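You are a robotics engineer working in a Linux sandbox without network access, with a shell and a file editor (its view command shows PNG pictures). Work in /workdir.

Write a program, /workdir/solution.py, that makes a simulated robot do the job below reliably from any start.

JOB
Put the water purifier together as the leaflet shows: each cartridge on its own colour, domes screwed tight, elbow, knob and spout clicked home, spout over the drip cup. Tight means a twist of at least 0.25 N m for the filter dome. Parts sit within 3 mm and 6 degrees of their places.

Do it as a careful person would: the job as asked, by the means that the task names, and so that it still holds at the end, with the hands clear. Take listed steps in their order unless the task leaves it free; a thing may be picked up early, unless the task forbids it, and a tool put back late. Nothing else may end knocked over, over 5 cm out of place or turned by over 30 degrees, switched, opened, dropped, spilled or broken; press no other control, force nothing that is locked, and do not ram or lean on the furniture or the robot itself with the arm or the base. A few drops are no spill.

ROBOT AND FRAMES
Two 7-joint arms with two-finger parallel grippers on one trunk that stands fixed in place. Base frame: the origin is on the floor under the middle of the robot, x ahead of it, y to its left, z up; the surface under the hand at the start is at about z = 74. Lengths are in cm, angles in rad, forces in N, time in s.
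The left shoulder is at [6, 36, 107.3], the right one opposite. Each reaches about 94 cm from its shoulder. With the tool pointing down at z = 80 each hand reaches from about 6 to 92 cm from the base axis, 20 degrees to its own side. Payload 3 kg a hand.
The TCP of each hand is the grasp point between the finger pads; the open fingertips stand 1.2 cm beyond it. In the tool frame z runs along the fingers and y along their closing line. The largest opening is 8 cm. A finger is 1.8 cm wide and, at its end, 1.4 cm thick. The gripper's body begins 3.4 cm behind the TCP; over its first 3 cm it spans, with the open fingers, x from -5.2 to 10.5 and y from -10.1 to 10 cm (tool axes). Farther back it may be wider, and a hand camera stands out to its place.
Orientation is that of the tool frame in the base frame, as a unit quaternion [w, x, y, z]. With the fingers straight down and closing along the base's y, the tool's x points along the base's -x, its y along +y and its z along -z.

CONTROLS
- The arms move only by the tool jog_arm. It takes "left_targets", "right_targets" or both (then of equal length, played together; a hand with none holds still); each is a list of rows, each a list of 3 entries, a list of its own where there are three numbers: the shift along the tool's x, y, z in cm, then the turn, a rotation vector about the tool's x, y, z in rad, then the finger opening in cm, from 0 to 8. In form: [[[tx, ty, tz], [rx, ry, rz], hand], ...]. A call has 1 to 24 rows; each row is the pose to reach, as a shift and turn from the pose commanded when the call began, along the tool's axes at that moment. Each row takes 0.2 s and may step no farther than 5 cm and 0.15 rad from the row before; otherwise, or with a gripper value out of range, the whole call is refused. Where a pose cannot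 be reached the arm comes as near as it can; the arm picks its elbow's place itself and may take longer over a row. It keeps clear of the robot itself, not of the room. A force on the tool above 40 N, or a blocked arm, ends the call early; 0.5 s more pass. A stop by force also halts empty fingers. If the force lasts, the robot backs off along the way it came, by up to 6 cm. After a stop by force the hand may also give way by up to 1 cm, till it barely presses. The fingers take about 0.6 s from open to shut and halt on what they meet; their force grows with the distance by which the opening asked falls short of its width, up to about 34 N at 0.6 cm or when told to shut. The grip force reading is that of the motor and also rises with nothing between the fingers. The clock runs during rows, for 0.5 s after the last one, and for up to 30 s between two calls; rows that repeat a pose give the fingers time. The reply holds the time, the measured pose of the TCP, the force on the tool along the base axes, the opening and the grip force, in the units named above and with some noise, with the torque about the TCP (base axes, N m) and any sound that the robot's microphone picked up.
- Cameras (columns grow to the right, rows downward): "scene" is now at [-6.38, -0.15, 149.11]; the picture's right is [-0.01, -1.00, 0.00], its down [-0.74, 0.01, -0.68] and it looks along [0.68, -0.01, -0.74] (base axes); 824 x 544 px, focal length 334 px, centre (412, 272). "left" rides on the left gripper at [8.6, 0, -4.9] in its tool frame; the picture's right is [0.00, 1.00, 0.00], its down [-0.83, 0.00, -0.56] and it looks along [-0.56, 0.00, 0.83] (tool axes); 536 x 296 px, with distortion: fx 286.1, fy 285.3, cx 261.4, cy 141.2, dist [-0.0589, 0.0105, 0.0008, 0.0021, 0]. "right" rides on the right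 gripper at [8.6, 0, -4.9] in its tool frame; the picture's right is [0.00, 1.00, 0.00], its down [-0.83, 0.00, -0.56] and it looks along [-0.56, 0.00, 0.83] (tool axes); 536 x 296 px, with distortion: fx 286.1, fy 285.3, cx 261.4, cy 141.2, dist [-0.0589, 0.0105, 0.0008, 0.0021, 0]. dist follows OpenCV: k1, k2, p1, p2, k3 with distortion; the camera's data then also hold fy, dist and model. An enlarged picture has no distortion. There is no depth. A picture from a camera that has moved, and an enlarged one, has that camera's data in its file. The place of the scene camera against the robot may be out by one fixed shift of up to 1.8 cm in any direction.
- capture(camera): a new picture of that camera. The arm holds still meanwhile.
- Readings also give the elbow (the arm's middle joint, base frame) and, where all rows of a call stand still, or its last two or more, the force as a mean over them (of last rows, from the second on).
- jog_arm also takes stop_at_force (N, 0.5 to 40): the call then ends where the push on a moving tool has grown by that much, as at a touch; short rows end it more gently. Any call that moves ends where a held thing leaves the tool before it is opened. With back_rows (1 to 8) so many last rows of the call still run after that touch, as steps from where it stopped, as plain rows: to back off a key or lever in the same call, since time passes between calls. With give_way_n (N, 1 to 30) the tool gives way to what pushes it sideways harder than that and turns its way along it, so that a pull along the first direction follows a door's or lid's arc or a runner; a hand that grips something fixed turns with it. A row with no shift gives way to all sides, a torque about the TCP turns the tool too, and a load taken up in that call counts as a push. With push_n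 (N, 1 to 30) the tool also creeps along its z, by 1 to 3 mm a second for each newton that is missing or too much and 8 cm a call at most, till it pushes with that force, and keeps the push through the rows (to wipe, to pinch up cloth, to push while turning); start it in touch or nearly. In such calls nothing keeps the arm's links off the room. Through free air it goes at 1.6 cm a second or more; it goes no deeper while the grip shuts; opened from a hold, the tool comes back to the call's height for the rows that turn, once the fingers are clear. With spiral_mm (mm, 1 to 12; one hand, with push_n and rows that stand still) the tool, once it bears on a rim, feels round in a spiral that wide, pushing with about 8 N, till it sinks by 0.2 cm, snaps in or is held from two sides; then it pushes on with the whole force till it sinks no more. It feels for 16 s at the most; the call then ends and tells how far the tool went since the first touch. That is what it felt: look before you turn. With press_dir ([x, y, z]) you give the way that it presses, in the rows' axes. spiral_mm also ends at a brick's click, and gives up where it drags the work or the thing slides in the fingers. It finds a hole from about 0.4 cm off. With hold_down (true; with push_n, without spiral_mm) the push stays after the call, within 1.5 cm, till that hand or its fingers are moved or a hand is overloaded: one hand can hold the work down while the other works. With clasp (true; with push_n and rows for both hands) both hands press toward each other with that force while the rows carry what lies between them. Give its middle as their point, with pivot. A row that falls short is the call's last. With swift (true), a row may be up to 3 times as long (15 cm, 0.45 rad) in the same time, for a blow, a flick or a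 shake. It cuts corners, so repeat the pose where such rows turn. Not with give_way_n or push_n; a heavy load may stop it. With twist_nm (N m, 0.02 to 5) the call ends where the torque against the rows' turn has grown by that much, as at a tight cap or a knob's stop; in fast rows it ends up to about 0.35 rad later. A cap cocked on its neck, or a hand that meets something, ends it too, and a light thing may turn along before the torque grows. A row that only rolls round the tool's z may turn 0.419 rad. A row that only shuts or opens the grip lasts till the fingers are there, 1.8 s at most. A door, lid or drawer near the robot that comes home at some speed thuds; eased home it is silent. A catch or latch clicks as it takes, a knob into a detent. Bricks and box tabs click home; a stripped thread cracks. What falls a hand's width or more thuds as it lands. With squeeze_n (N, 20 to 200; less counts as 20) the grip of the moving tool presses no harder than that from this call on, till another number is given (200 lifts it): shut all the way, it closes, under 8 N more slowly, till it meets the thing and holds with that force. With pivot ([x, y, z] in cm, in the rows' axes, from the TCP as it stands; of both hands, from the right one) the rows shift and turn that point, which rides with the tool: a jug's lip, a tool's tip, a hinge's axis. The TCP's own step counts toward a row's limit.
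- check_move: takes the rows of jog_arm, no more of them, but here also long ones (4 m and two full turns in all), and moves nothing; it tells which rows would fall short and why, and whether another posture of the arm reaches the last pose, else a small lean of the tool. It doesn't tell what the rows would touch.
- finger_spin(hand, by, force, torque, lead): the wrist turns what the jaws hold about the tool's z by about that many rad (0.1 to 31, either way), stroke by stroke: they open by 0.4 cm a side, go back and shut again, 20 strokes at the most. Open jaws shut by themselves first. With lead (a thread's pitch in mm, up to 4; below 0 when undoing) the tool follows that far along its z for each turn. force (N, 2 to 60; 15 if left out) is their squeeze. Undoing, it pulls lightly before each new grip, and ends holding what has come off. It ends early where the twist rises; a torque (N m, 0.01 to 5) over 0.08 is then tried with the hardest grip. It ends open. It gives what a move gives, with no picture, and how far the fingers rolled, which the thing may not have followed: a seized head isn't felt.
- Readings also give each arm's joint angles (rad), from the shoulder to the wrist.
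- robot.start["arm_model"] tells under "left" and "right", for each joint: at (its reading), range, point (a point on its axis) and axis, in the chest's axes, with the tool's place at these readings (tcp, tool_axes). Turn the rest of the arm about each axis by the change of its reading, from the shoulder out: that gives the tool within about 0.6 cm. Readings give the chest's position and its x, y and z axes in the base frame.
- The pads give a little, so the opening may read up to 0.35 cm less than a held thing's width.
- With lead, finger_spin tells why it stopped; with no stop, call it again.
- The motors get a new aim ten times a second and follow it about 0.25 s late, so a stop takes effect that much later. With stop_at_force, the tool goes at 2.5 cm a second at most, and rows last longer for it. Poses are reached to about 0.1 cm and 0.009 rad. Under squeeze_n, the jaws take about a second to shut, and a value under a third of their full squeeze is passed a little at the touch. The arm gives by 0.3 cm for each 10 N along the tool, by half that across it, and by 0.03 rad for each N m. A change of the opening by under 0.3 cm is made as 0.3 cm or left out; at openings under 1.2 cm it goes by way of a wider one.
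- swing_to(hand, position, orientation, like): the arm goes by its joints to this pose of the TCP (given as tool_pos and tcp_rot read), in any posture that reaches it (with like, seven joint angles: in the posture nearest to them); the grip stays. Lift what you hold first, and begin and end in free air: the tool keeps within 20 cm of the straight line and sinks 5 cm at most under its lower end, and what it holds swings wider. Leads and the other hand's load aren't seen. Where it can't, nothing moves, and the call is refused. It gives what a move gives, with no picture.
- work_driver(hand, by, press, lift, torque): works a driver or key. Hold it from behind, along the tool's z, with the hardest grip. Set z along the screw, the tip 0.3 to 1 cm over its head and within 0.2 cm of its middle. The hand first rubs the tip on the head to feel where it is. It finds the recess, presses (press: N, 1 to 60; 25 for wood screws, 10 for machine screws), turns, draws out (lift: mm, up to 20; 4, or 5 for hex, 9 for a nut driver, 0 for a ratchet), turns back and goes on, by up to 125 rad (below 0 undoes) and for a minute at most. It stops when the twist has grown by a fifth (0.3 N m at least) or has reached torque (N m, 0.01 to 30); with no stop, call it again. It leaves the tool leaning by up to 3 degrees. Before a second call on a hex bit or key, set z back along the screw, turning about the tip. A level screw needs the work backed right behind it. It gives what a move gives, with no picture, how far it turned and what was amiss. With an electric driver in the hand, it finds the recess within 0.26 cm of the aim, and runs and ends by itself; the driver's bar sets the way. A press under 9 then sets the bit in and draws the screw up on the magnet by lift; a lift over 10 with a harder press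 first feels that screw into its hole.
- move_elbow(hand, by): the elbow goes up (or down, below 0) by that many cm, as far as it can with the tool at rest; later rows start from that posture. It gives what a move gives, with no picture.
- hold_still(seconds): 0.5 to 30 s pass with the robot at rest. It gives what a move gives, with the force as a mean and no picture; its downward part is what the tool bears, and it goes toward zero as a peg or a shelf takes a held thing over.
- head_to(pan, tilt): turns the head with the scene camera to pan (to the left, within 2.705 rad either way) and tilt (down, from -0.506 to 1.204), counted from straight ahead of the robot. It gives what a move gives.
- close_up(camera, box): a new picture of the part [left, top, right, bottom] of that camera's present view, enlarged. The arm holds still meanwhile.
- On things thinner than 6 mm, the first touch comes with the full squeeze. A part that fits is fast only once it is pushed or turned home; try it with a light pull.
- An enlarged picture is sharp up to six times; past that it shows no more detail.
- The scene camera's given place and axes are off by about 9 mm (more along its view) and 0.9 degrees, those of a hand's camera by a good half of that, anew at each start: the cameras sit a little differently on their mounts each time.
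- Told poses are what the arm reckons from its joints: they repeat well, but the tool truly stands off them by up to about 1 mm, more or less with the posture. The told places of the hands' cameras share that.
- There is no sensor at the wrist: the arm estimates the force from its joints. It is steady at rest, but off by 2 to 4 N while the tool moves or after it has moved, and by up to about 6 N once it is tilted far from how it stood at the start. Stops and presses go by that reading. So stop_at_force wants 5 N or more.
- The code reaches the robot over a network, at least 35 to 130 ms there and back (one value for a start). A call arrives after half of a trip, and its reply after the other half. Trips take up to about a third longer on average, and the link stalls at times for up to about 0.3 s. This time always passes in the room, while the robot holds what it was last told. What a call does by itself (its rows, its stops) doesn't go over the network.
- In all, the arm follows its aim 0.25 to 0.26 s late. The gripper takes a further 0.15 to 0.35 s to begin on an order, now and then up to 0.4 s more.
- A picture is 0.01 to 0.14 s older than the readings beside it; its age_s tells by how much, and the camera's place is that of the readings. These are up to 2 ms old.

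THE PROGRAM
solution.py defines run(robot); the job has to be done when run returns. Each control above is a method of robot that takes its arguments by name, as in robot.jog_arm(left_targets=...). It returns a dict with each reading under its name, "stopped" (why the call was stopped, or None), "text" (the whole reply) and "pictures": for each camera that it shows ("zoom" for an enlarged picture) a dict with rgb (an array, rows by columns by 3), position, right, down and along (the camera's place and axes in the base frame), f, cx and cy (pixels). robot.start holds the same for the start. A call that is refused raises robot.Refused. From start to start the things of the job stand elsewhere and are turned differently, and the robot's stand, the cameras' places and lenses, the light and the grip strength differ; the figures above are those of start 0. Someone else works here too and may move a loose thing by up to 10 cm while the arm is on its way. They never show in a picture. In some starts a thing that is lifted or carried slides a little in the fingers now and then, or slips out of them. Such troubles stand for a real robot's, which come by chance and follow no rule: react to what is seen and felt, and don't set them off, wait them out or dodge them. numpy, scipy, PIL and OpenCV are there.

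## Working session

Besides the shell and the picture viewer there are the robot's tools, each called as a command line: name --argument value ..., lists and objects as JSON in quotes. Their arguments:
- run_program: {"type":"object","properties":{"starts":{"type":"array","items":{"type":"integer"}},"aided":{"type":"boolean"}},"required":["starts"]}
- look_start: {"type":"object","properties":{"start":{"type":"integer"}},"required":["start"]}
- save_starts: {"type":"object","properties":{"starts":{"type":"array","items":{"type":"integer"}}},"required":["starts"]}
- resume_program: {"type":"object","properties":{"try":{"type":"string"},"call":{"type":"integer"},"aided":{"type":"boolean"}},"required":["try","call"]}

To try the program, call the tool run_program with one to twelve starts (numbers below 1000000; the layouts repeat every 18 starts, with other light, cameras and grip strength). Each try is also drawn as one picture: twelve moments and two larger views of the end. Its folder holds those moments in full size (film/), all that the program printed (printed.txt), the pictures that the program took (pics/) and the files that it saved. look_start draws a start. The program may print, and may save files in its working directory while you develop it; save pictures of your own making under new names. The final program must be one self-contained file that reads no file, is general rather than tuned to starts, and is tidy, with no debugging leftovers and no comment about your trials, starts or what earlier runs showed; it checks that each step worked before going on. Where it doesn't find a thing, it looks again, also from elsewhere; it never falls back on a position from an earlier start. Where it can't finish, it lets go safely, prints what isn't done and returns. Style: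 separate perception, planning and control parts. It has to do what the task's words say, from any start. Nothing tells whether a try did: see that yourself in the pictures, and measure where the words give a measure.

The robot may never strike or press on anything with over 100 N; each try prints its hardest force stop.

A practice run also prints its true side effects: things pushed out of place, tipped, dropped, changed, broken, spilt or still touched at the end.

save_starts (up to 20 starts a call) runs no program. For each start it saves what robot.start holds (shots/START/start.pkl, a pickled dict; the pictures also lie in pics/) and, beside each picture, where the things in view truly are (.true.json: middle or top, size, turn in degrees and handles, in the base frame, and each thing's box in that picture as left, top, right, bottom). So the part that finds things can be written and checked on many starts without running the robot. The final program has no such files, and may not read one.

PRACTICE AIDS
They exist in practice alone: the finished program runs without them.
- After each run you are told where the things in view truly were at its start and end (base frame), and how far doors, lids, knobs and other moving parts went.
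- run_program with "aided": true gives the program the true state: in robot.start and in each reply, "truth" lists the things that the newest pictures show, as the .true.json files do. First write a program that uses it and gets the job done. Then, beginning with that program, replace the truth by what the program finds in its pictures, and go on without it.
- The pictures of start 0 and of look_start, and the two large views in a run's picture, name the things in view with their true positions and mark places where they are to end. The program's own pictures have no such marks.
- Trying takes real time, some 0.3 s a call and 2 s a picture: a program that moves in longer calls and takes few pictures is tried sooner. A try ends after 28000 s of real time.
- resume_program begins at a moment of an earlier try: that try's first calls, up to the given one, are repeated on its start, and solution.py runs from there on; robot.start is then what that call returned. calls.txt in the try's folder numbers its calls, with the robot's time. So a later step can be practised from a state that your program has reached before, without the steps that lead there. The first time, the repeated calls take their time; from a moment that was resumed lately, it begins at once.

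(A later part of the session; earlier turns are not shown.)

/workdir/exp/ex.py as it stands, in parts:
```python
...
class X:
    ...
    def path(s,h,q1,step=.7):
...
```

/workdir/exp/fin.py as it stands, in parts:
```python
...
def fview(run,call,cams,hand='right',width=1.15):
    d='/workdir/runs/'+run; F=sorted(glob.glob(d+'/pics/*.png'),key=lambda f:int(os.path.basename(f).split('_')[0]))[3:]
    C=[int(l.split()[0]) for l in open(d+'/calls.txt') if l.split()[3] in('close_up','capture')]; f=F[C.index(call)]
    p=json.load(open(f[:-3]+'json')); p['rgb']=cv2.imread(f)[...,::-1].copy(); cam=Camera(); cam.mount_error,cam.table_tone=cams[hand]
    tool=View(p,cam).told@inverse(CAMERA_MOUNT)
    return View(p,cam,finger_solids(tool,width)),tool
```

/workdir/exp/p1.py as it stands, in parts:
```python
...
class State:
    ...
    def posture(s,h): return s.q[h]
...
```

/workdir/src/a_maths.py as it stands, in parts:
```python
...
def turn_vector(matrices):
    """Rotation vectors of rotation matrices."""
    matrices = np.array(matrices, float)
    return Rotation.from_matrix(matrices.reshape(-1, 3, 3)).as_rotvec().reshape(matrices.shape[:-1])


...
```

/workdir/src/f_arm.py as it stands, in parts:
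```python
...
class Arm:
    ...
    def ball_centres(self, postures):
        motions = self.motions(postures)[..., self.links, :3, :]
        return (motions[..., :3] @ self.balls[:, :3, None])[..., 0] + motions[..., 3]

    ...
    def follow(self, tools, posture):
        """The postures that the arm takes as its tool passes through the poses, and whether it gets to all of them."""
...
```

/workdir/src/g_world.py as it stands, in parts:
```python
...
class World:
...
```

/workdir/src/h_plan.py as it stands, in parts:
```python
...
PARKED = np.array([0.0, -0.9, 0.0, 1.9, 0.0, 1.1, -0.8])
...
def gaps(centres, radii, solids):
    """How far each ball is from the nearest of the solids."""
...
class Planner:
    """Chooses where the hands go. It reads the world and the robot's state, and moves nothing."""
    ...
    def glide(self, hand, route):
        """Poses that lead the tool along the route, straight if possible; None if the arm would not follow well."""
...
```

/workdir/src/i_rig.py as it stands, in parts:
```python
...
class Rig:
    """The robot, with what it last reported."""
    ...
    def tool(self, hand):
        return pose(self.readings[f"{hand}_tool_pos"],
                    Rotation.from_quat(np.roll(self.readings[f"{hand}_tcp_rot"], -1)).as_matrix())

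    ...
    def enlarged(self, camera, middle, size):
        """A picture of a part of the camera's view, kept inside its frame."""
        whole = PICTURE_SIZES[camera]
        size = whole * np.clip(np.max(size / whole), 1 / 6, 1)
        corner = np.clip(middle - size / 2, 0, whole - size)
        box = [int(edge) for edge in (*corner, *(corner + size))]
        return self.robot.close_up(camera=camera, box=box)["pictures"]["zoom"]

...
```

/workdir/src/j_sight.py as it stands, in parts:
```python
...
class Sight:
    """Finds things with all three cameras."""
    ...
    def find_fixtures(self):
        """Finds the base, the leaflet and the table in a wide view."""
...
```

```bash
cd /workdir && sed -n 330,520p src/h_plan.py; cat src/f_arm.py | sed -n 1,141p
```

```text
            more += costs[some] + np.where(self.arms[hand].solve(onward @ tools[some], postures, 5)[1], 0, np.inf)
            best = np.unravel_index(more.argmin(), more.shape)
            visit = Visit(hand, grips[some[best[1]]], thing.pose, tools[some[best[1]]], postures[best], more[best])
            moves.append(Move(visit.cost, thing, visit, Berth(onward @ thing.pose, onward @ thing.pose), skill))
        return [move for move in moves if np.isfinite(move.cost)]

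    # ---- Where to put a part down on its way ----

    def free_spots(self, thing, crews, size, later=None, count=4):
        """Places on the table, well apart, with room for that size and within easy reach of one hand of each crew."""
        world = self.world
        spots = world.table_points(2.0, 3 + size)
        obstacles = world.obstacles(thing) + (later.world.obstacles(thing) if later else [])
        room, tall = (np.min([distances(solid, spots + height * EZ) for solid in obstacles], 0) for height in (1, 7))
        reach = np.max([np.min([norm(spots[:, :2] - self.arms[hand].shoulder[:2]) for hand in crew], 0)
                        for crew in crews], 0)
        worth = (np.minimum(room, size + 5) + 0.5 * np.minimum(tall, 14) + 0.5 * np.minimum(world.inset(spots), 22)
                 - 0.2 * np.maximum(np.abs(reach - 55) - 10, 0) - 0.04 * norm(spots - thing.centre)
                 - 0.06 * norm(spots - world.the(BASE).centre) - 6 * (reach > FARTHEST))
        worth[(room < min(size, 3.0) + 1.5) | (reach > FARTHEST + 8)] = -np.inf
        chosen = []
        while len(chosen) < count and np.isfinite(worth.max()):
            chosen.append(spots[worth.argmax()])
            worth[norm(spots - chosen[-1]) < 14] = -np.inf
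        return chosen

    def berths(self, thing, crews, every_rest, later=None):
        """Places where the part can wait for a new grip: upright ones, or in every way that it can rest."""
        kind, world, berths = thing.kind, self.world, []
        rests = [(rest, rest) for rest in kind.rests if every_rest != (rest[2, 2] > 0.999)] + kind.flops * every_rest
        size = kind.shape.size if every_rest else min(kind.shape.size, 3.0)
        for rank, spot in enumerate(self.free_spots(thing, crews, size, later)):
            cost = 0.15 * rank + 0.5 * every_rest + 4 * ramp(world.inset(spot), 22, 8)  # parts may roll off the edge
            for release, rest in rests:
                for frame in pose(spot) @ kind.headings(rest, np.pi / 4):
                    hull = apply(frame @ rest, kind.shape.hull)
                    if gaps(hull, 0.0, world.obstacles(thing)).min() > 1.5:
                        berths.append(Berth(frame @ release, frame @ rest, None, 0.0, cost))
        for holder, hole in world.holes() if kind.plug and not every_rest else ():
            if gaps(hole[:3, 3] + EZ, 0.0, world.solids(thing, holder)) > 2.6:
                for frame in hole @ spin(np.arange(18) * np.pi / 9):
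                    if gaps(apply(frame, kind.shape.hull), 0.0, world.obstacles(thing, holder)).min() > 0.6:
                        berths.append(Berth(frame, frame, holder, 1.2, 0.5))
        return berths

    def makeshifts(self, hand):
        """Places on the table for the load as it hangs in the hand, whether or not it can rest so."""
        load, balls = self.state.loads[hand], self.swept_balls(hand)
        frame = load.thing.kind.grounded(pose(axes=(self.state.tool(hand) @ load.frame)[:3, :3]))
        lift = max(-np.min(apply(frame @ inverse(load.frame), balls[:, :3])[:, 2] - balls[:, 3]) + 0.6, 0)
        return [Berth(raised(place, lift), place)
                for spot in self.free_spots(load.thing, [[hand]], load.thing.kind.shape.size)
                for place in pose(spot) @ spin(np.arange(8) * np.pi / 4) @ frame]

    # ---- Transfers ----

    def cheapest(self, visits, grips):
        """The least cost of the visits, for each hand and grip."""
        table, index = np.full((len(HANDS), len(grips)), np.inf), {id(grip): at for at, grip in enumerate(grips)}
        for visit in visits:
            cell = HANDS.index(visit.hand), index[id(visit.grip)]
            table[cell] = min(table[cell], visit.cost)
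        return table

    def best_pair(self, picks, places):
        """The pick that goes best with one of the places."""
        def total(pick):
            fitting = [place for place in places if place.hand == pick.hand and place.grip is pick.grip]
            onward = min((place.cost + 0.3 * effort(place.posture, pick.posture) for place in fitting), default=np.inf)
            there = effort(pick.posture, self.state.posture(pick.hand))
            return pick.cost + onward + 0.25 * there + 0.5 * (pick.hand != self.state.busy_hand)
        return min(((total(pick), pick) for pick in picks), key=lambda pair: pair[0], default=(np.inf, None))

    def transfer(self, thing, goal, later=None):
        """The next move on the cheapest way to the goal, with the cost of the whole way; None if there is none.

        Given a planner for a later time, the part is only put where it can be taken from then.
        """
        grips, extra, picks = thing.kind.grips, 3.0, self.picks(thing)
        ends = self.visits(thing, goal.release[None], [grip for grip in grips if grip.final])[0]
        (cost, pick), berth = self.best_pair(picks, [] if later else ends), goal
        berths, places, takes = [], [], []
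        for every_rest in (False, True):
            if cost < 9 + 6 * every_rest or not picks or not ends:
                break
            more = self.berths(thing, [{visit.hand for visit in visits} for visits in (picks, ends)], every_rest, later)
            if not more:
                continue
            arriving = self.visits(thing, np.array([each.release for each in more]), grips, every=2)
            berths, places = berths + more, places + arriving
            takes += [found if np.allclose(each.rest, each.release) and not later
                      else (later or self).visits(thing, each.rest[None], grips, every=2)[0]
                      for each, found in zip(more, arriving)]
            put, take = (np.array([self.cheapest(found, grips) for found in each]) for each in (places, takes))
            put += np.array([each.cost + extra for each in berths])[:, None, None]
            onward = self.cheapest(ends, grips)
            for _ in range(3):
                to_go = (take + onward).min((1, 2))
                onward = np.minimum(onward, (put + to_go[:, None, None]).min(0))
            totals = (self.cheapest(picks, grips) + put).min((1, 2)) + to_go
            for index in np.argsort(totals)[:6]:
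                first, visit = self.best_pair(picks, places[index])
                total = first + berths[index].cost + extra + to_go[index]
                if total < cost:
                    cost, pick, berth = total, visit, berths[index]
        return Move(cost, thing, pick, berth) if np.isfinite(cost) else None

    def placing(self, hand, berths):
        """The best visit by which the hand can leave its load at one of the berths, and that berth."""
        thing, grip, frame = self.state.loads[hand]
        planned = inverse(grip.frame)
        slid = pose_errors(unspun(frame, planned) if thing.kind.shape.fold > 1 else frame, planned)
        nearly = norm(slid * (100, 100, 100, 5, 5, 5)) < 0.8
        for held in [grip._replace(frame=inverse(frame))] + [grip] * int(nearly):
            found = self.visits(thing, np.array([berth.release for berth in berths]), [held], [hand])
            choices = [(visit.cost + berth.cost + 0.3 * effort(visit.posture, self.state.posture(hand)), visit, berth)
                       for berth, visits in zip(berths, found) for visit in visits]
            if choices:
                return min(choices, key=lambda choice: choice[0])[1:]
        return None, None

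    # ---- Viewpoints ----

    def viewpoint(self, hand, points, distance, earlier=(), then=None, seen_thing=None, apart=0.6):
        """A posture from which the hand's camera sees the points, from another side than the earlier views."""
        arm, world, target, now = self.arms[hand], self.world, points.mean(0), self.state.posture(hand)
        leans = spin(np.radians([0, -20, 20, 40]), EY)
        turns = (spin(np.arange(12) * np.pi / 6)[:, None] @ leans @ DOWN).reshape(-1, 4, 4)
        turns = np.concatenate([turns, pose(axes=arm.tool(np.array([now, now if then is None else then]))[:, :3, :3])])
        offsets = [(0, 0, 1), (-0.45, 0, 1), (0.45, 0, 1), (0, -0.25, 1)][:4 if norm(points - target).max() < 8 else 1]
        rays = ((turns @ CAMERA_MOUNT)[:, None, :3, :3] @ unit(offsets)[..., None]).reshape(-1, 3)
        turns, balls = np.repeat(turns, len(offsets), 0), self.swept_balls(hand)
        tools = pose(target - apply(turns, CAMERA_MOUNT[:3, 3])) @ turns
        lowest = (apply(tools, balls[:, :3])[..., 2] - balls[:, 3]).min(1)
        far = np.maximum(distance, (world.ceiling() + HEADROOM + world.doubt - lowest) / np.maximum(-rays[:, 2], 0.3))
        tools, eyes = pose(-far[:, None] * rays) @ tools, target - far[:, None] * rays
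        lines = points + np.linspace(0.04, 0.7, 16)[:, None, None, None] * (eyes[:, None] - points)
        hidden = (gaps(lines, 0.0, world.obstacles(seen_thing)).min(0) < -0.1).mean(1)
        costs = 4 * hidden + 0.06 * (far - distance) + 2 * np.abs(-rays[:, 2] - 0.86) + 5 * (-rays[:, 2] < 0.55)
        for view in earlier:
            costs += 6 * ramp(angle_between(rays, target - view.eye), apart, 0)
        postures, arrives = (np.concatenate([first[None], rest]) for first, rest in
                             zip(arm.solve(tools, np.tile(now, (len(tools), 1))), arm.postures_for(tools)))
        costs = costs + 0.5 * effort(postures, now) + 0.2 * effort(postures, EASY_POSTURE)
        costs += 0.08 * max(norm(target[:2] - arm.shoulder[:2]) - 65, 0)
        if then is not None:
            costs += 0.4 * effort(postures, then)
        costs[~arrives | (arm.freedom(postures) < 0.15)] = np.inf
        order = np.argsort(costs.ravel())[:np.isfinite(costs).sum()]
        candidates = postures.reshape(-1, 7)[order]
        clear = self.air_gap(hand, candidates, alone=True) > 0.5 if len(order) else np.zeros(0, bool)
        return (costs.ravel()[order][clear][0], candidates[clear][0]) if clear.any() else (np.inf, None)

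    # ---- Ways through the air ----

    def route(self, hand, goal):
        """Close-set postures that lead to the goal above the parts and clear of the walls."""
        arm, start = self.arms[hand], self.state.posture(hand)
        ends, middle = np.array([start, goal]), np.array([52, arm.shoulder[1] * 0.4, 0])
        need, best = min(0.0, self.air_gap(hand, ends).min() - 0.2), (-np.inf, None)
        tools, detours = arm.tool(ends), [[]]
        for up, inward in ((5, 0.1), (10, 0.3), (18, 0.6), (28, 1.0)):
            shifts = (middle - tools[:, :3, 3]) * (inward, inward, 0) + up * EZ
            eased = arm.follow(pose(np.multiply.outer([0.33, 0.67, 1], shifts)) @ tools, ends)[0][-1]
            detours += [[eased.mean(0)], list(eased)]
        detours += [[eased[0], via, eased[1]] for via in (EASY_POSTURE - (0, 0.4, 0, 0, 0, 0, 0), PARKED)] + [[PARKED]]
        for detour in detours:
            corners = [start, *detour, goal]
            postures = np.vstack([start] + [np.linspace(a, b, int(np.abs(b - a).max() / 0.06) + 2)[1:]
                                            for a, b in zip(corners, corners[1:])])
            gap = self.air_gap(hand, postures).min()
            if gap >= need:
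                return postures
            best = max(best, (gap, postures), key=lambda pair: pair[0])
        if best[0] < need - 1.0:
            raise Setback("no clear way through the air")
        return best[1]

    def glide(self, hand, route):
        """Poses that lead the tool along the route, straight if possible; None if the arm would not follow well."""
        arm = self.arms[hand]
        curved, need = arm.tool(route), min(0.0, self.air_gap(hand, route).min() - 0.2)
        straight = pose(np.linspace(curved[0, :3, 3], curved[-1, :3, 3], len(route)), curved[:, :3, :3])
        for way in (straight, curved):
            tools = paced(way, 4.0)
            postures, arrives = arm.follow(tools, route[0])
            steps = np.abs(np.diff(np.vstack([route[0], postures]), axis=0)).max()
            if (arrives and steps < 0.3 and arm.freedom(postures).min() > min(0.05, arm.freedom(route[0]))
                    and np.abs(postures[-1] - route[-1]).max() < 0.9 and self.air_gap(hand, postures).min() >= need):
                return tools
        return None
# ======================================================================================
# The arms: kinematics, and the balls that wrap them
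# ======================================================================================

CAMERA_MOUNT = pose((8.6, 0, -4.9), np.array([(0, 1, 0), (-0.8265, 0, -0.563), (-0.563, 0, 0.8265)]).T)
EASY_POSTURE = np.array([0, 0.1, 0, 2.1, 0, 1.0, -0.8])
JOINT_WEIGHTS = np.array([1.0, 1.0, 1.0, 0.8, 0.5, 0.5, 0.35])

# Balls in the tool's frame as x, y, z and radius: the gripper's body, its block, the camera and the wrist.
HAND_BALLS = np.array([(0, y, -5.6, 2.25) for y in np.linspace(-8.3, 8.3, 11)]
                      + [(0, y, -7.6, 3.2) for y in np.linspace(-7.3, 7.3, 7)]
                      + [(-4.2, y, z, 1.25) for y in (-0.8, 0.8) for z in (-5.9, -7.6)]
                      + [(8.76, 0, -5.15, 1.9), (6.5, 0, -7.0, 1.3), (4.5, 0, -8.5, 1.6), (0, 0, -13, 4.8)]
                      + [(0, y, -12.6, 2.6) for y in (-6.5, 6.5)])
# Balls of one finger, with y counted from its pad.
FINGER_BALLS = np.array([(x, y, 0.9, 0.33) for x in (-0.6, 0, 0.6) for y in (0.33, 1.05)]
                        + [(x, 0.72, 0.0, 0.72) for x in (-0.25, 0.25)]
                        + [(0, 1.0, -1.1, 1.0), (0, 1.45, -2.3, 1.25)])


def gripper_balls(opening):
    """The balls of both fingers and of the hand in the tool's frame, for one opening or for each of several."""
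    finger = FINGER_BALLS + np.multiply.outer(opening, [(0, 0.5, 0, 0)])
    body = np.broadcast_to(HAND_BALLS, np.shape(opening) + HAND_BALLS.shape)
    return np.concatenate([finger, finger * (1, -1, 1, 1), body], -2)


def finger_solids(tool, opening):
    """The fingers as the hand's own camera sees them."""
    solids = []
    for side in (tool, tool @ spin(np.pi)):
        pad = side @ pose((0, opening / 2, 0))
        solids += [cuboid((-0.95, 0, -0.8), (0.95, 1.45, 1.25), pad), cuboid((-1.1, 0.3, -3.4), (1.1, 2.4, -0.8), pad)]
    return solids


def pose_errors(wanted, actual):
    """Shifts in m and turns in rad from the actual poses to the wanted ones."""
    twist = wanted[..., :3, :3] @ np.swapaxes(actual[..., :3, :3], -1, -2)
    sine = (twist - np.swapaxes(twist, -1, -2))[..., (2, 0, 1), (1, 2, 0)] / 2
    angle = np.arctan2(norm(sine), (np.trace(twist, axis1=-2, axis2=-1) - 1) / 2)
    return np.concatenate([(wanted - actual)[..., :3, 3] / 100, unit(sine) * angle[..., None]], -1)


class Arm:
    """One arm's kinematics. Postures are seven joint angles, or stacks of them."""

    def __init__(self, model, chest, inward):
        self.at, self.limits = np.array(model["at"]), np.array(model["range"]).T
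        self.points, self.axes = apply(chest, model["point"]), unit(model["axis"]) @ chest[:3, :3].T
        self.tool_at = chest @ pose(model["tcp"], turn(turn_vector(np.transpose(model["tool_axes"]))))
        self.screws = np.zeros((7, 4, 4))
        self.screws[:, :3, :3] = np.cross(np.eye(3), self.axes[:, None])
        self.screws[:, :3, 3] = np.cross(self.points, self.axes)
        self.shoulder = self.points[0]
        self.column = [cylinder(8.0, -34, 6, pose(self.shoulder)), cylinder(11.0, -34, -26, pose(self.shoulder))]
        self.links, self.balls = self.wrapping(inward)

    def wrapping(self, inward):
        """The balls round the arm at the model's posture, and the link that carries each."""
        shoulder, _, upper, elbow, wrist, _, flange = self.points
        back = unit((elbow - wrist) @ self.axes[4] * self.axes[4])
        panel, up = self.axes[5] * np.sign(self.axes[5] @ inward), -self.tool_at[:3, 2]
        balls = [(0, shoulder + side * self.axes[1], 6.3) for side in (-7, 7)]
        balls += [(1, shoulder + share * (upper - shoulder), 6.3) for share in (0.4, 0.6, 0.8)]
        balls += [(2, elbow + side * self.axes[3], 6.3) for side in (-5.5, 0, 5.5)]
        balls += [(4, wrist + far * back + side * panel, radius) for far, side, radius in
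                  ((32, 0, 6.3), (26, 0, 6.0), (21, 2, 6.0), (16, 6, 4.8), (11, 8.5, 4.3), (6, 9, 4.3), (0, 8, 5.4))]
        balls += [(5, wrist, 5.4), (5, flange + 14.2 * up, 5.2), (5, flange + 9 * up, 5.2)]
        return np.array([link for link, _, _ in balls]), np.array([(*centre, radius) for _, centre, radius in balls])

    def motions(self, postures):
        """How each link has moved from the model's posture."""
        angles = (postures - self.at)[..., None, None]
        motions = np.eye(4) + np.sin(angles) * self.screws + (1 - np.cos(angles)) * (self.screws @ self.screws)
        for joint in range(1, 7):
            motions[..., joint, :, :] = motions[..., joint - 1, :, :] @ motions[..., joint, :, :]
        return motions

    def tool(self, postures):
        return self.motions(postures)[..., 6, :, :] @ self.tool_at

    def ball_centres(self, postures):
        motions = self.motions(postures)[..., self.links, :3, :]
        return (motions[..., :3] @ self.balls[:, :3, None])[..., 0] + motions[..., 3]

    def body(self, posture, opening=None):
        """The arm as solids; given the opening, with its gripper."""
        balls = [ball(*pair) for pair in zip(self.ball_centres(posture), self.balls[:, 3])]
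        if opening is not None:
            balls += carried(self.tool(posture), [ball(row[:3], row[3]) for row in gripper_balls(opening)])
        return balls + self.column

    def freedom(self, postures):
        """How far the nearest joint is from its limit, or the arm from being stretched."""
        to_limits = np.minimum(postures - self.limits[0], self.limits[1] - postures).min(-1)
        return np.minimum(to_limits, postures[..., 3] - 0.5)

    def solve(self, tools, postures, rounds=25, easing=0):
        """Moves the postures by least steps to the tool's poses, as the robot does; tells which get there.

        For the first easing rounds the arm also uses its spare freedom to keep its joints off their limits.
        """
        postures = np.array(postures, float)
        for done in range(rounds + 1):
            motions = self.motions(postures)
            actual = motions[..., 6, :, :] @ self.tool_at
            errors = pose_errors(tools, actual)
            if done == rounds or (done >= easing and np.abs(errors).max() < 1e-4):
                break
            axes = (motions[..., :3, :3] @ self.axes[..., None])[..., 0]
            points = (motions[..., :3, :3] @ self.points[..., None])[..., 0] + motions[..., :3, 3]
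            rates = np.concatenate([np.cross(axes, actual[..., None, :3, 3] - points) / 100, axes], -1)
            eased = np.clip(postures, self.limits[0] + 0.45, self.limits[1] - 0.45)
            wish = (eased - postures)[..., None] * (done < easing)
            back = np.swapaxes(rates, -1, -2)
            pull = np.linalg.solve(back @ rates + 1e-4 * np.eye(6), errors[..., None] - back @ wish)
            step = (wish + rates @ pull)[..., 0]
            step /= np.maximum(np.abs(step).max(-1, keepdims=True) / 0.35, 1)
            postures = np.clip(postures + step, *self.limits)
        return postures, norm(errors) < 2e-3

    def follow(self, tools, posture):
        """The postures that the arm takes as its tool passes through the poses, and whether it gets to all of them."""
        postures, arrives = [], True
        for tool in tools:
            posture, there = self.solve(tool, posture, 5)
            postures.append(posture)
            arrives = arrives & there
        return np.array(postures), arrives

    def postures_for(self, tools, swivels=(0.0, -0.7, 0.7, 1.3)):
        """For each swivel of the elbow and each pose a posture, and whether it reaches the pose."""
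        seeds = np.tile(EASY_POSTURE, (len(swivels), len(tools), 1))
        reach, swivel = tools[:, :3, 3] - 20 * tools[:, :3, 2] - self.shoulder, np.array(swivels)[:, None]
        seeds[..., 0] = np.sign(self.axes[0, 2]) * np.arctan2(reach[:, 1], reach[:, 0]) + swivel
        seeds[..., 2] = -swivel * np.sign(self.axes[0] @ self.axes[2])
        twist = np.swapaxes(self.tool(seeds)[..., :3, :3], -1, -2) @ tools[:, :3, :3]
        roll = np.arctan2(twist[..., 1, 0] - twist[..., 0, 1], twist[..., 0, 0] + twist[..., 1, 1])
        seeds[..., 6] += roll * np.sign(self.axes[6] @ self.tool_at[:3, 2])
        return self.solve(tools, np.clip(seeds, self.limits[0] + 0.2, self.limits[1] - 0.2), 22, easing=14)
```

```bash
cd /workdir && cat exp/p1.py | head -50; ./exp/t <<'EOF'
from p1 import *
import pickle
class R: pass
for s in (224,242,206,260,227,245,230,248):
    r=R(); r.start=pickle.load(open(f'/workdir/shots/{s}/start.pkl','rb'))
    r.capture=lambda camera: r.start
    rig=Rig(r); w=World(); pl=Planner(w,rig); si=Sight(rig,w,pl)
    try: si.find_fixtures(); ok=True
    except Setback as e: ok=str(e)
    q=rig.posture('right'); arm=rig.arms['right']
    print(s,ok,w.table_bounds.round(1).tolist(),turn_vector(w.table[:3,:3]).round(3), q, rig.tool('right')[:3,3], r.start['right_elbow'])
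    if not w.walls: continue
    route=pl.route('right',PARKED); 
    g=lambda P: gaps(arm.ball_centres(P),arm.balls[:,3],w.walls).min(-1)
    print('  route',len(route),g(route).round(1))
    t=pl.glide('right',route)
    if t is not None:
        P=arm.follow(t,q)[0]; print('  glide',g(P).round(1))
EOF
```

```text
"offline planner test on the surveyed worlds"
from data import *
KINDS={k.name:k for k in KIT+[BASE,BOARD,BLOCK,LEAFLET]}
class State:
    def __init__(s): s.arms=ARMS; s.loads={h:None for h in HANDS}; s.busy_hand='right'; s.q={h:PARKED.copy() for h in HANDS}
    def posture(s,h): return s.q[h]
def world_of(n):
    d=pickle.load(open(f'/workdir/exp/world{n}.pkl','rb')); W=World(); W.doubt=0
    W.things=[Thing(KINDS[k],T) for k,T in d['things']]; W.table=d['table']; W.table_bounds=d['bounds']; W.walls=[Solid(*s) for s in d['walls']]; W.clutter=[Solid(*s) for s in d['clutter']]
    return W
def lean(T): return int(np.degrees(np.arccos(np.clip(-T[2,2],-1,1))))
def test(n,stop=None,noise=0):
    W=world_of(n); W.paint={0:'white',1:'black',2:'orange'}; S=State(); P=Planner(W,S); TT=Tactics(W,P); out=[]; t0=time.time(); N=0
    rng=np.random.default_rng(noise)
    for t in W.parts:
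        if noise: t.pose=nudged(t.pose,np.r_[rng.normal(size=2)*.08,0,0,0,rng.normal()*.01],t.centre)
    for i,k in enumerate(W.missing()): W.things.append(Thing(k,W.the(BASE).pose@pose((-12-8*i,-25.5,0))@k.rests[0]))
    for si,step in enumerate(TT.steps):
        s=step.kind.name[-5:]+':'; plain=True
        for k in range(16):
            goal=TT.goal_of(step); m=TT.next_move(step,goal)
            if m is None:
                t=[t for t in TT.loose() if t.kind is step.kind][0]; plain=False
                if stop and stop in t.kind.name: return W,P,TT,t,goal
                s+='FAIL(picks %d ends %d at %s tilt %d)'%(len(P.picks(t)),len(P.visits(t,goal.release[None],[g for g in t.kind.grips if g.final])[0]),t.centre.round(),180-lean(t.pose)); break
            if os.environ.get('V'): print('%.0f'%(time.time()-t0),step.kind.name,'|',m.thing.kind.name,m.thing.centre.round(),m.berth.rest[:3,3].round(),'%.0f'%m.cost,m.visit.grip is TIPS,flush=True)
            t,pick,b=m.thing,m.visit,m.berth; N+=1; S.q[pick.hand]=pick.posture; S.busy_hand=pick.hand
            if t.kind is not step.kind: s+='[%s]'%t.kind.name[-5:]; plain=False
            if k==0: s+='%.0f'%m.cost
            if pick.grip is TIPS:
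                s+='~%d'%lean(pick.tool); t.pose=blend(t.pose,b.rest,[.5 if t.kind is DOME else .9])[0]; plain=False; continue
            if t.kind is BASE: s+='HAUL%.1f'%norm(b.rest[:3,3]-t.pose[:3,3]); W.move(t,b.rest); continue
            s+='%s%d%s'%(pick.hand[0],lean(pick.tool),'' if b is goal else 'H' if b.seat else 'T')
            if pick.cost>6: s+='!%.0f'%pick.cost; plain=False
            if b is goal: break
            t.pose=b.rest
        else: s+='LOOP'; plain=False; t=[t for t in TT.loose() if t.kind is step.kind][0]
        t.pose=goal.rest; t.home=step
        if not plain or k>2: out.append(s)
    print(n,'%.0fs %d moves'%(time.time()-t0,N),' '.join(out),flush=True)
def load_world(d):
    W=World(); W.doubt=0
    W.things=[Thing(KINDS[k],T) for k,T in d['things']]; W.table=d['table']; W.table_bounds=d['bounds']; W.walls=[Solid(*s) for s in d['walls']]; W.clutter=[Solid(*s) for s in d['clutter']]
    for t,h in zip(W.things,d.get('homes',[])): t.home=h
    return W
def load_view(run,n):
    d=pickle.load(open(glob.glob(f'/workdir/runs/{run}*/v/{n:03d}.pkl')[0],'rb')); d['rgb']=cv2.imdecode(d['jpg'],1); cam=Camera(); cam.mount_error=d['mount']; cam.table_tone=d['tone']
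    S=State(); S.q=d['q']; W=load_world(d['world']); return View(d,cam,body_of(d,d['cam'])),W,S,d
def end(run,name='end.pkl'):
    W=load_world(pickle.load(open(glob.glob(f'/workdir/runs/{run}*/{name}')[0],'rb'))); W.paint={0:'white',1:'black',2:'orange'}; S=State(); P=Planner(W,S); TT=Tactics(W,P)
224 the purifier's base is not in sight [[20.0, -85.0], [115.0, 70.0]] [0. 0. 0.] [ 0.606 -0.246  0.108  2.381  0.031  1.005  0.693] [ 40.64  -5.73 105.66] [5.68, -35.09, 139.89]
242 True [[41.2, -52.0], [109.2, 77.2]] [0.   0.   0.24] [ 0.346 -0.082  0.087  2.187  0.009  1.037  0.428] [ 52.83 -14.17 106.34] [10.99, -33.39, 139.51]
  route 22 [2.3 2.3 2.3 2.3 2.3 2.3 2.3 2.3 2.3 2.3 2.3 2.3 2.3 2.4 2.4 2.4 2.4 2.4 2.4 2.5 2.5 2.5]
  glide [2.3 2.3 2.3 2.3 2.3 2.3 2.3 2.3 2.3 2.3 2.3 2.1 1.9 1.7 1.6 1.4]
206 True [[43.0, -53.8], [102.0, 72.8]] [0.    0.    0.268] [ 0.555 -0.295  0.145  2.325  0.049  1.11   0.674] [ 40.54  -6.19 109.47] [4.21, -35.7, 139.9]
  route 26 [4.4 4.4 4.4 4.3 4.3 4.3 4.2 4.2 4.2 4.2 4.2 4.2 4.1 4.1 4.1 4.2 4.2 4.2 4.2 4.2 4.2 4.3 4.3 4.3 4.4 4.4]
260 True [[42.8, -52.5], [109.8, 73.8]] [0.   0.   0.24] [ 0.298  0.386  0.073  1.733 -0.033  1.023  0.382] [ 67.18 -12.8   99.83] [24.5, -29.69, 133.51]
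  route 28 [2.8 2.8 2.8 2.8 2.8 2.8 2.8 2.8 2.8 2.8 2.8 2.8 2.8 2.8 2.8 2.9 2.9 2.9 2.9 2.9 3.  3.  3.  3.  3.  3.  3.  3. ]
  glide [2.8 2.8 2.8 2.8 2.8 2.8 2.8 2.8 2.8 2.8 2.8 2.8 2.8 2.8 2.8 2.8 2.8 2.7]
227 True [[44.5, -51.0], [94.8, 80.0]] [ 0.     0.    -0.116] [ 0.009 -0.353  0.077  2.409  0.03   1.086  0.066] [ 49.27 -32.08 108.47] [2.8, -35.41, 139.79]
  route 16 [2.7 2.7 2.7 2.7 2.7 2.7 2.7 2.7 2.7 2.7 2.7 2.5 2.3 2.2 2.  1.9]
245 True [[45.0, -53.0], [94.0, 75.2]] [ 0.     0.    -0.116] [ 0.016 -0.321  0.026  2.625  0.014  0.836  0.035] [ 46.68 -34.25  99.64] [3.81, -35.81, 139.88]
  route 15 [4.7 4.7 4.7 4.7 4.7 4.7 4.7 4.7 4.7 4.6 4.4 4.3 4.1 4.  3.9]
230 True [[33.0, -42.8], [82.5, 73.8]] [ 0.     0.    -0.152] [-0.103 -0.723  0.049  2.77   0.037  1.094 -0.084] [ 37.97 -37.6  105.48] [-8.62, -34.09, 136.4]
  route 16 [-5.2 -5.2 -5.2 -5.2 -5.2 -5.2 -5.2 -5.2 -5.3 -5.5 -5.7 -5.9 -6.1 -6.2 -6.4 -6.6]
248 True [[31.5, -53.5], [92.2, 74.8]] [ 0.     0.    -0.144] [-0.005 -0.531 -0.002  2.548 -0.002  1.124 -0.007] [ 44.1  -36.3  108.89] [-2.89, -36.0, 138.71]
  route 15 [5.5 5.5 5.5 5.4 5.3 5.2 5.1 4.9 4.8 4.7 4.6 4.5 4.4 4.3 4.2]
```

```bash
cd /workdir && grep -n capture runs/055_start241/calls.txt | tr '\n' ';'; ./exp/t <<'EOF'
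from p1 import *
d='/workdir/runs/055_start241'
F=sorted(glob.glob(d+'/pics/*.png'),key=lambda f:int(os.path.basename(f).split('_')[0]))[3:]
L=[l.split() for l in open(d+'/calls.txt')]
C=[int(l[0]) for l in L if l[3] in('close_up','capture')]
print([(c,os.path.basename(f)) for c,f in zip(C,F) if 95<c<175])
ims=[]
for c,f in zip(C,F):
    if 98<c<175:
        im=cv2.imread(f)
        if im.shape[1]>600 and L[c-1][3]!='capture': continue
        im=cv2.resize(im,(400,222)); cv2.putText(im,str(c),(5,20),0,.7,(0,0,255),2); ims.append(im)
ims=ims[:24]
while len(ims)%4: ims.append(ims[0]*0)
cv2.imwrite('/workdir/pics/s241.png',np.vstack([np.hstack(ims[i:i+4]) for i in range(0,len(ims),4)]))
EOF
cat src/k_skills.py
```

```text
1:1 0.1 s capture;5:5 9.0 s capture;6:6 9.8 s capture;16:16 11.2 s capture;114:114 179.9 s capture;368:368 572.1 s capture;645:645 1066.7 s capture;847:847 1421.5 s capture;1035:1035 1713.1 s capture;1105:1105 1872.3 s capture;1124:1124 1907.5 s capture;1144:1144 1943.7 s capture;1166:1166 1984.4 s capture;1187:1187 2022.9 s capture;1208:1208 2059.7 s capture;[(96, '113_zoom.png'), (97, '114_zoom.png'), (99, '117_zoom.png'), (101, '119_zoom.png'), (114, '134_scene.png'), (115, '135_zoom.png'), (116, '136_zoom.png'), (117, '137_zoom.png'), (118, '138_zoom.png'), (119, '139_zoom.png'), (120, '140_zoom.png'), (121, '141_zoom.png'), (122, '142_zoom.png'), (123, '143_zoom.png'), (125, '146_zoom.png'), (127, '148_zoom.png'), (129, '150_zoom.png'), (131, '153_zoom.png'), (133, '155_zoom.png'), (137, '160_zoom.png'), (141, '165_zoom.png'), (143, '167_zoom.png'), (146, '171_zoom.png'), (148, '173_zoom.png'), (150, '176_zoom.png'), (152, '178_zoom.png'), (155, '182_zoom.png'), (157, '184_zoom.png'), (159, '187_zoom.png'), (161, '189_zoom.png'), (162, '190_zoom.png'),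 (164, '192_zoom.png'), (166, '194_zoom.png'), (167, '195_zoom.png'), (169, '197_zoom.png'), (171, '199_zoom.png'), (172, '200_zoom.png'), (174, '203_zoom.png')]
# ======================================================================================
# Control: picking, placing and fastening
# ======================================================================================

HOVER = 1.0                      # height over a seat at which a part is lined up with it
FIRM_PUSHES = (26.0, 33.0)       # N
TIGHT = 0.4                      # N m; the 0.25 that a dome needs, and a margin
MOST_STROKES = 60


class Skills:
    """What one hand does with one part. Each skill checks its result, and raises a Setback if that is wrong."""

    def __init__(self, rig, world, planner, sight):
        self.rig, self.world, self.planner, self.sight = rig, world, planner, sight
        self.last_visit = None

    # ---- Coming and going ----

    def approach(self, visit, thing, height, target):
        """Takes the hand through the air and, if its target is still there, down till it is that high over a visit."""
        rig, planner, hand = self.rig, self.planner, visit.hand
        self.last_visit, way = visit, planner.way_down(hand, visit)
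        entry = rig.arms[hand].follow(paced(way[::-1], 3.0), visit.posture)[0][-1]
        rig.travel(planner, hand, entry, lambda posture: planner.can_follow(hand, way, posture, thing))
        if not planner.can_follow(hand, way, rig.posture(hand), thing):
            raise Setback(f"the {hand} arm cannot come down from where it is")
        if target:
            self.sight.confirm(hand, target)
        if not rig.loads[hand]:
            rig.openings[hand] = visit.grip.opening
        rig.move(hand, [*way[:2], raised(way[2], height)], CAREFUL)

    def withdraw(self, hand, back=0.0):
        """Backs the hand off along its fingers, and raises it over the parts."""
        rig = self.rig
        start = backed(rig.aims[hand], back)
        above, entry = self.planner.aloft(start, self.planner.swept_balls(hand))
        rig.move(hand, [start, raised(start, min(1.5, above[2, 3] - start[2, 3]))], 0.6)
        rig.move(hand, [above, entry], 2.5)
        self.last_visit = None

    # ---- Picking ----

    def reach_for(self, visit, thing):
        rig, hand = self.rig, visit.hand
        self.approach(visit, thing, 3.0, thing)
        self.sight.confirm(hand, thing)
        rig.lead(hand, [backed(visit.tool, visit.grip.back), visit.tool], 0.4, stop_at_force=TOUCH)
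        if rig.miss(hand, visit.tool) > 0.3:
            raise Setback(f"the fingers met something on their way to the {thing.kind.name}")

    def grasp(self, visit, thing):
        self.reach_for(visit, thing)
        self.rig.set_fingers(visit.hand, 0.0, squeeze_n=thing.kind.squeeze)
        if not self.rig.holds(visit.hand, visit.grip):
            raise Setback(f"the fingers missed the {thing.kind.name}")
        self.rig.loads[visit.hand] = Load(thing, visit.grip, inverse(visit.tool) @ unspun(visit.part, thing.pose))

    def pick(self, visit, thing):
        self.grasp(visit, thing)
        self.withdraw(visit.hand)
        self.rig.heard = ""
        self.sight.measure_load(visit.hand)
        self.sight.watch(visit.hand)

    # ---- Drawing things over the table ----

    def stroke(self, visit, thing, berth):
        """Sets the shut fingertips on the part and strokes it toward the berth; it goes about half as far."""
        rig, hand = self.rig, visit.hand
        self.approach(visit, thing, 1.5, thing)
        if rig.feel(hand, raised(visit.tool, -1.3), 5.0) < -1.15:
            raise Setback(f"the fingertips missed the {thing.kind.name}")
        rig.rub(hand, berth.rest @ inverse(thing.pose) @ rig.aims[hand], 6.0)
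        thing.pose = blend(thing.pose, berth.rest, [0.55])[0]
        self.planner.failed.append(visit.tool)
        self.withdraw(hand)

    def shove(self, visit, thing, berth):
        """Sets the shut fingertips down behind the part and pushes it toward the berth, as far as it goes easily."""
        rig, hand, shift = self.rig, visit.hand, (berth.rest - thing.pose)[:3, 3]
        self.reach_for(visit, thing)
        rig.lead(hand, [pose(shift) @ visit.tool], 0.25, stop_at_force=TOUCH)
        gone = (rig.tool(hand) - visit.tool)[:3, 3] @ unit(shift)
        onward = pose(max(gone - RUN_UP, 0) * unit(shift))
        thing.pose = onward @ thing.pose
        self.planner.failed.append(visit.tool)
        rig.lead(hand, [onward @ visit.tool], 0.4)
        self.withdraw(hand)

    def drag(self, visit, thing, berth):
        """Pinches the part lightly, however it comes to lie between the fingers, and drags it to the berth."""
        rig, hand = self.rig, visit.hand
        self.reach_for(visit, thing)
        rig.set_fingers(hand, 0.0, squeeze_n=20)
        end = berth.rest @ inverse(thing.pose) @ visit.tool
        if rig.width(hand) < 0.3 or not rig.lead(hand, [end], 0.4, stop_at_force=15.0):
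            raise Setback(f"the {thing.kind.name} does not come along")
        thing.pose = berth.rest
        rig.set_fingers(hand, visit.grip.opening)
        self.withdraw(hand, visit.grip.back)

    def haul(self, visit, base, berth):
        """Draws the base over the table by one of its necks."""
        rig, hand = self.rig, visit.hand
        self.grasp(visit, base)
        try:
            rig.lead(hand, [berth.rest @ inverse(base.pose) @ visit.tool], 0.2, stop_at_force=30.0)
        finally:
            self.let_go(hand, rig.tool(hand), berth)
        self.sight.measure_base(hand, 1.0)

    # ---- Placing ----

    def line_up(self, hand, place, seat, height):
        """Brings the load exactly over a place on its seat; returns the tool's pose that puts it there."""
        rig = self.rig
        if not self.sight.measure_load(hand) and seat:
            raise Setback(f"the {rig.loads[hand].thing.kind.name} has slid in the fingers")
        if seat:
            self.sight.measure_seat(hand, seat, (seat.pose @ place)[:3, 3])
        load, target = rig.loads[hand], seat.pose @ place if seat else place
        if load.thing.kind.shape.fold > 1:
            target = unspun(target, rig.tool(hand) @ load.frame)
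        tool = target @ inverse(load.frame)
        rig.trim(hand, raised(tool, height))
        return tool

    def lower(self, visit, berth):
        """Lowers the load till it touches its berth, and makes sure that it has gone in."""
        rig, hand, seat = self.rig, visit.hand, berth.seat
        thing, entry = rig.loads[hand].thing, min(berth.depth, 1.6)
        place, inside = inverse(seat.pose) @ visit.part if seat else visit.part, max(0.3, entry - 0.3) if seat else 0.8
        self.approach(visit, thing, berth.depth + HOVER + (0.5 if seat else 1.5), seat)
        tool = self.line_up(hand, place, seat, berth.depth + HOVER)
        if berth.depth > entry:
            if rig.feel(hand, raised(tool, HOVER), stride=0.4) > 0.3:
                raise Setback(f"the {thing.kind.name} does not pass over what is under it")
            tool = self.line_up(hand, place, seat, HOVER)
        for attempt in range(3):
            if rig.feel(hand, raised(tool, -0.1)) >= inside and attempt and seat:
                rig.rub(hand, rig.aims[hand], TOUCH, spiral_mm=4)
                tool = raised(rig.tool(hand), -rig.height_over(hand, tool))
            say('left %.2f' % rig.height_over(hand, tool), (rig.tool(hand) - tool)[:2, 3].round(2))  # DEV
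            rig.check_load(hand)
            may_stick = attempt and thing.kind is STOPPER        # it would pull its cartridge up with it
            if rig.height_over(hand, tool) < (entry + 0.3 if may_stick else inside):
                return tool
            rig.move(hand, [raised(tool, entry + HOVER)], 0.6)
            tool = self.line_up(hand, place, seat, entry + HOVER)
        raise Setback(f"the {thing.kind.name} does not go in")

    def deliver(self, hand, berths):
        """Lowers the load into the best of the berths; returns the tool's pose there, and that berth."""
        visit, berth = self.planner.placing(hand, berths) if berths else (None, None)
        if visit is None:
            raise Setback(f"the {self.rig.loads[hand].thing.kind.name} cannot be put there as it is held")
        return self.lower(visit, berth), berth

    def centre(self, hand, tool, berth):
        """Shifts the load, and with it a seat that has play, to the berth's middle; returns the tool's pose there."""
        shift = pose((berth.release - tool @ self.rig.loads[hand].frame)[:3, 3] * (1, 1, 0))
        self.rig.lead(hand, [shift @ tool], 0.2, stop_at_force=TOUCH)
        self.world.move(berth.seat, shift @ berth.seat.pose)
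        return shift @ tool

    def let_go(self, hand, tool, berth):
        """Leaves the load, which has been brought to its berth by that pose of the tool."""
        rig = self.rig
        (thing, grip, frame), rig.loads[hand] = rig.loads[hand], None
        self.world.move(thing, berth.rest @ inverse(berth.release) @ tool @ frame)
        rig.set_fingers(hand, grip.opening)
        self.withdraw(hand, grip.back)

    def carry(self, visit, thing, berth):
        self.pick(visit, thing)
        self.let_go(visit.hand, *self.deliver(visit.hand, [berth]))

    def put_down(self, hand):
        """Leaves the load on a free part of the table, or failing that on whatever is under it."""
        rig, planner, thing = self.rig, self.planner, self.rig.loads[hand].thing
        for berths in (planner.berths(thing, [[hand]], False), planner.berths(thing, [[hand]], True),
                       planner.makeshifts(hand)):
            try:
                tool, berth = self.deliver(hand, berths)
                break
            except Setback:
                self.withdraw(hand)
        else:
            rig.feel(hand, raised(rig.aims[hand], TABLE_Z - rig.aims[hand][2, 3]), stride=0.5)
            tool, berth = rig.tool(hand), Berth(np.eye(4), np.eye(4))
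        self.let_go(hand, tool, berth)

    # ---- Fastening; each tells whether the load is home ----

    def settle(self, hand, tool):
        return self.rig.height_over(hand, tool) < 0.3

    def push(self, hand, tool):
        for force, gap in zip(FIRM_PUSHES, (0.08, 0.2)):
            if self.rig.height_over(hand, tool) > gap:
                self.rig.press(hand, tool, force)
        return self.settle(hand, tool)

    def click(self, hand, tool):
        for force in FIRM_PUSHES:
            if "snap" not in self.rig.heard:
                self.rig.press(hand, tool, force)
        return "snap" in self.rig.heard

    def screw(self, hand, tool):
        """A dome that gets tight before it is down sits askew or on something, and is undone again."""
        rig, load = self.rig, self.rig.loads[hand]
        rig.feel(hand, raised(rig.aims[hand], -0.6))
        due = min(DOME_SINK + rig.height_over(hand, tool), THREAD)
        upright = unspun(pose((*(tool @ load.frame)[:2, 3], rig.tool(hand)[2, 3])) @ DOWN, rig.tool(hand))
        sunk, tight = self.wind(hand, upright, due + 0.4)
        say('screwed %.2f of %.2f' % (sunk, due), tight)  # DEV
        if tight and sunk > due - 0.25:
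            return True
        self.wind(hand, raised(upright, -sunk), -THREAD)
        return False

    def wind(self, hand, upright, depth):
        """Turns the load stroke by stroke till it has sunk or risen so far, or is tight; returns both findings."""
        rig, sunk, inward, stiff = self.rig, 0.0, depth > 0, False
        first, last = sorted(self.planner.roll_range(hand, upright), reverse=not inward)
        for _ in range(MOST_STROKES):
            rig.loosen_grip(hand)
            rig.roll(hand, first - rig.roll_from(hand, upright))
            rig.trim(hand, raised(upright, -sunk) @ spin(first))
            if stiff and self.tighten(hand):
                return sunk, True
            rig.set_fingers(hand, 0.0, squeeze_n=20 if inward else 200)
            rig.check_load(hand)
            gripped = rig.tool(hand)
            easy = rig.roll(hand, last - rig.roll_from(hand, upright), LEAD, twist_nm=TIGHT if inward else 5.0)
            sunk += LEAD * (rig.roll_from(hand, upright) - first)
            upright = pose(((gripped + rig.tool(hand)) / 2 - upright)[:3, 3] * (1, 1, 0)) @ upright  # the axis as felt
            stiff = inward and (not easy or sunk > depth - 0.35)
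            if abs(sunk) > abs(depth):
                break
        return sunk, False

    def tighten(self, hand):
        """Twists the load in tiny steps and lets go; tells whether it came to resist as a tight dome does.

        The torque reading drifts, so the twist is taken as what the reading loses when the fingers open.
        """
        rig, idle = self.rig, self.rig.twist(hand)
        rig.set_fingers(hand, 0.0, squeeze_n=200)
        for _ in range(24):
            if rig.twist(hand) < idle + 1.4 * TIGHT:
                rig.roll(hand, 0.016)
        held = rig.twist(hand)
        rig.loosen_grip(hand)
        say('twist %.2f' % (held - rig.twist(hand)), idle, held)  # DEV
        return held - rig.twist(hand) > TIGHT

    # ---- After a setback ----

    def unseat(self, hand):
        """Lifts the load out of its seat if a light pull will do; tells whether it did."""
        rig, start = self.rig, self.rig.aims[hand]
        loose = rig.lead(hand, [raised(start, 1.5)], 0.2, stop_at_force=TOUCH)
        if not loose:
            rig.lead(hand, [start], 0.2)
        return loose

    def recover(self):
        """Gets both hands up in the air, and empty."""
        rig, hand, back = self.rig, self.rig.busy_hand, 0.0
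        if hand is None:
            return
        if self.last_visit:
            self.planner.failed.append(self.last_visit.tool)
            back = self.last_visit.grip.back * (rig.miss(hand, self.last_visit.tool) < 3)
        if load := rig.loads[hand]:
            rig.set_fingers(hand, 0.0)
            width, load.thing.score = rig.width(hand), 0.0
            rig.loads[hand] = load._replace(grip=load.grip._replace(width=width)) if width > 0.2 else None
            if not rig.loads[hand]:
                self.world.things.remove(load.thing)
        if not rig.loads[hand] and rig.openings[hand] < 1:
            rig.set_fingers(hand, min(rig.width(hand) + 1.3, 8.0))
        self.withdraw(hand, 0.0 if rig.loads[hand] else back)
        if rig.loads[hand]:
            self.put_down(hand)
```

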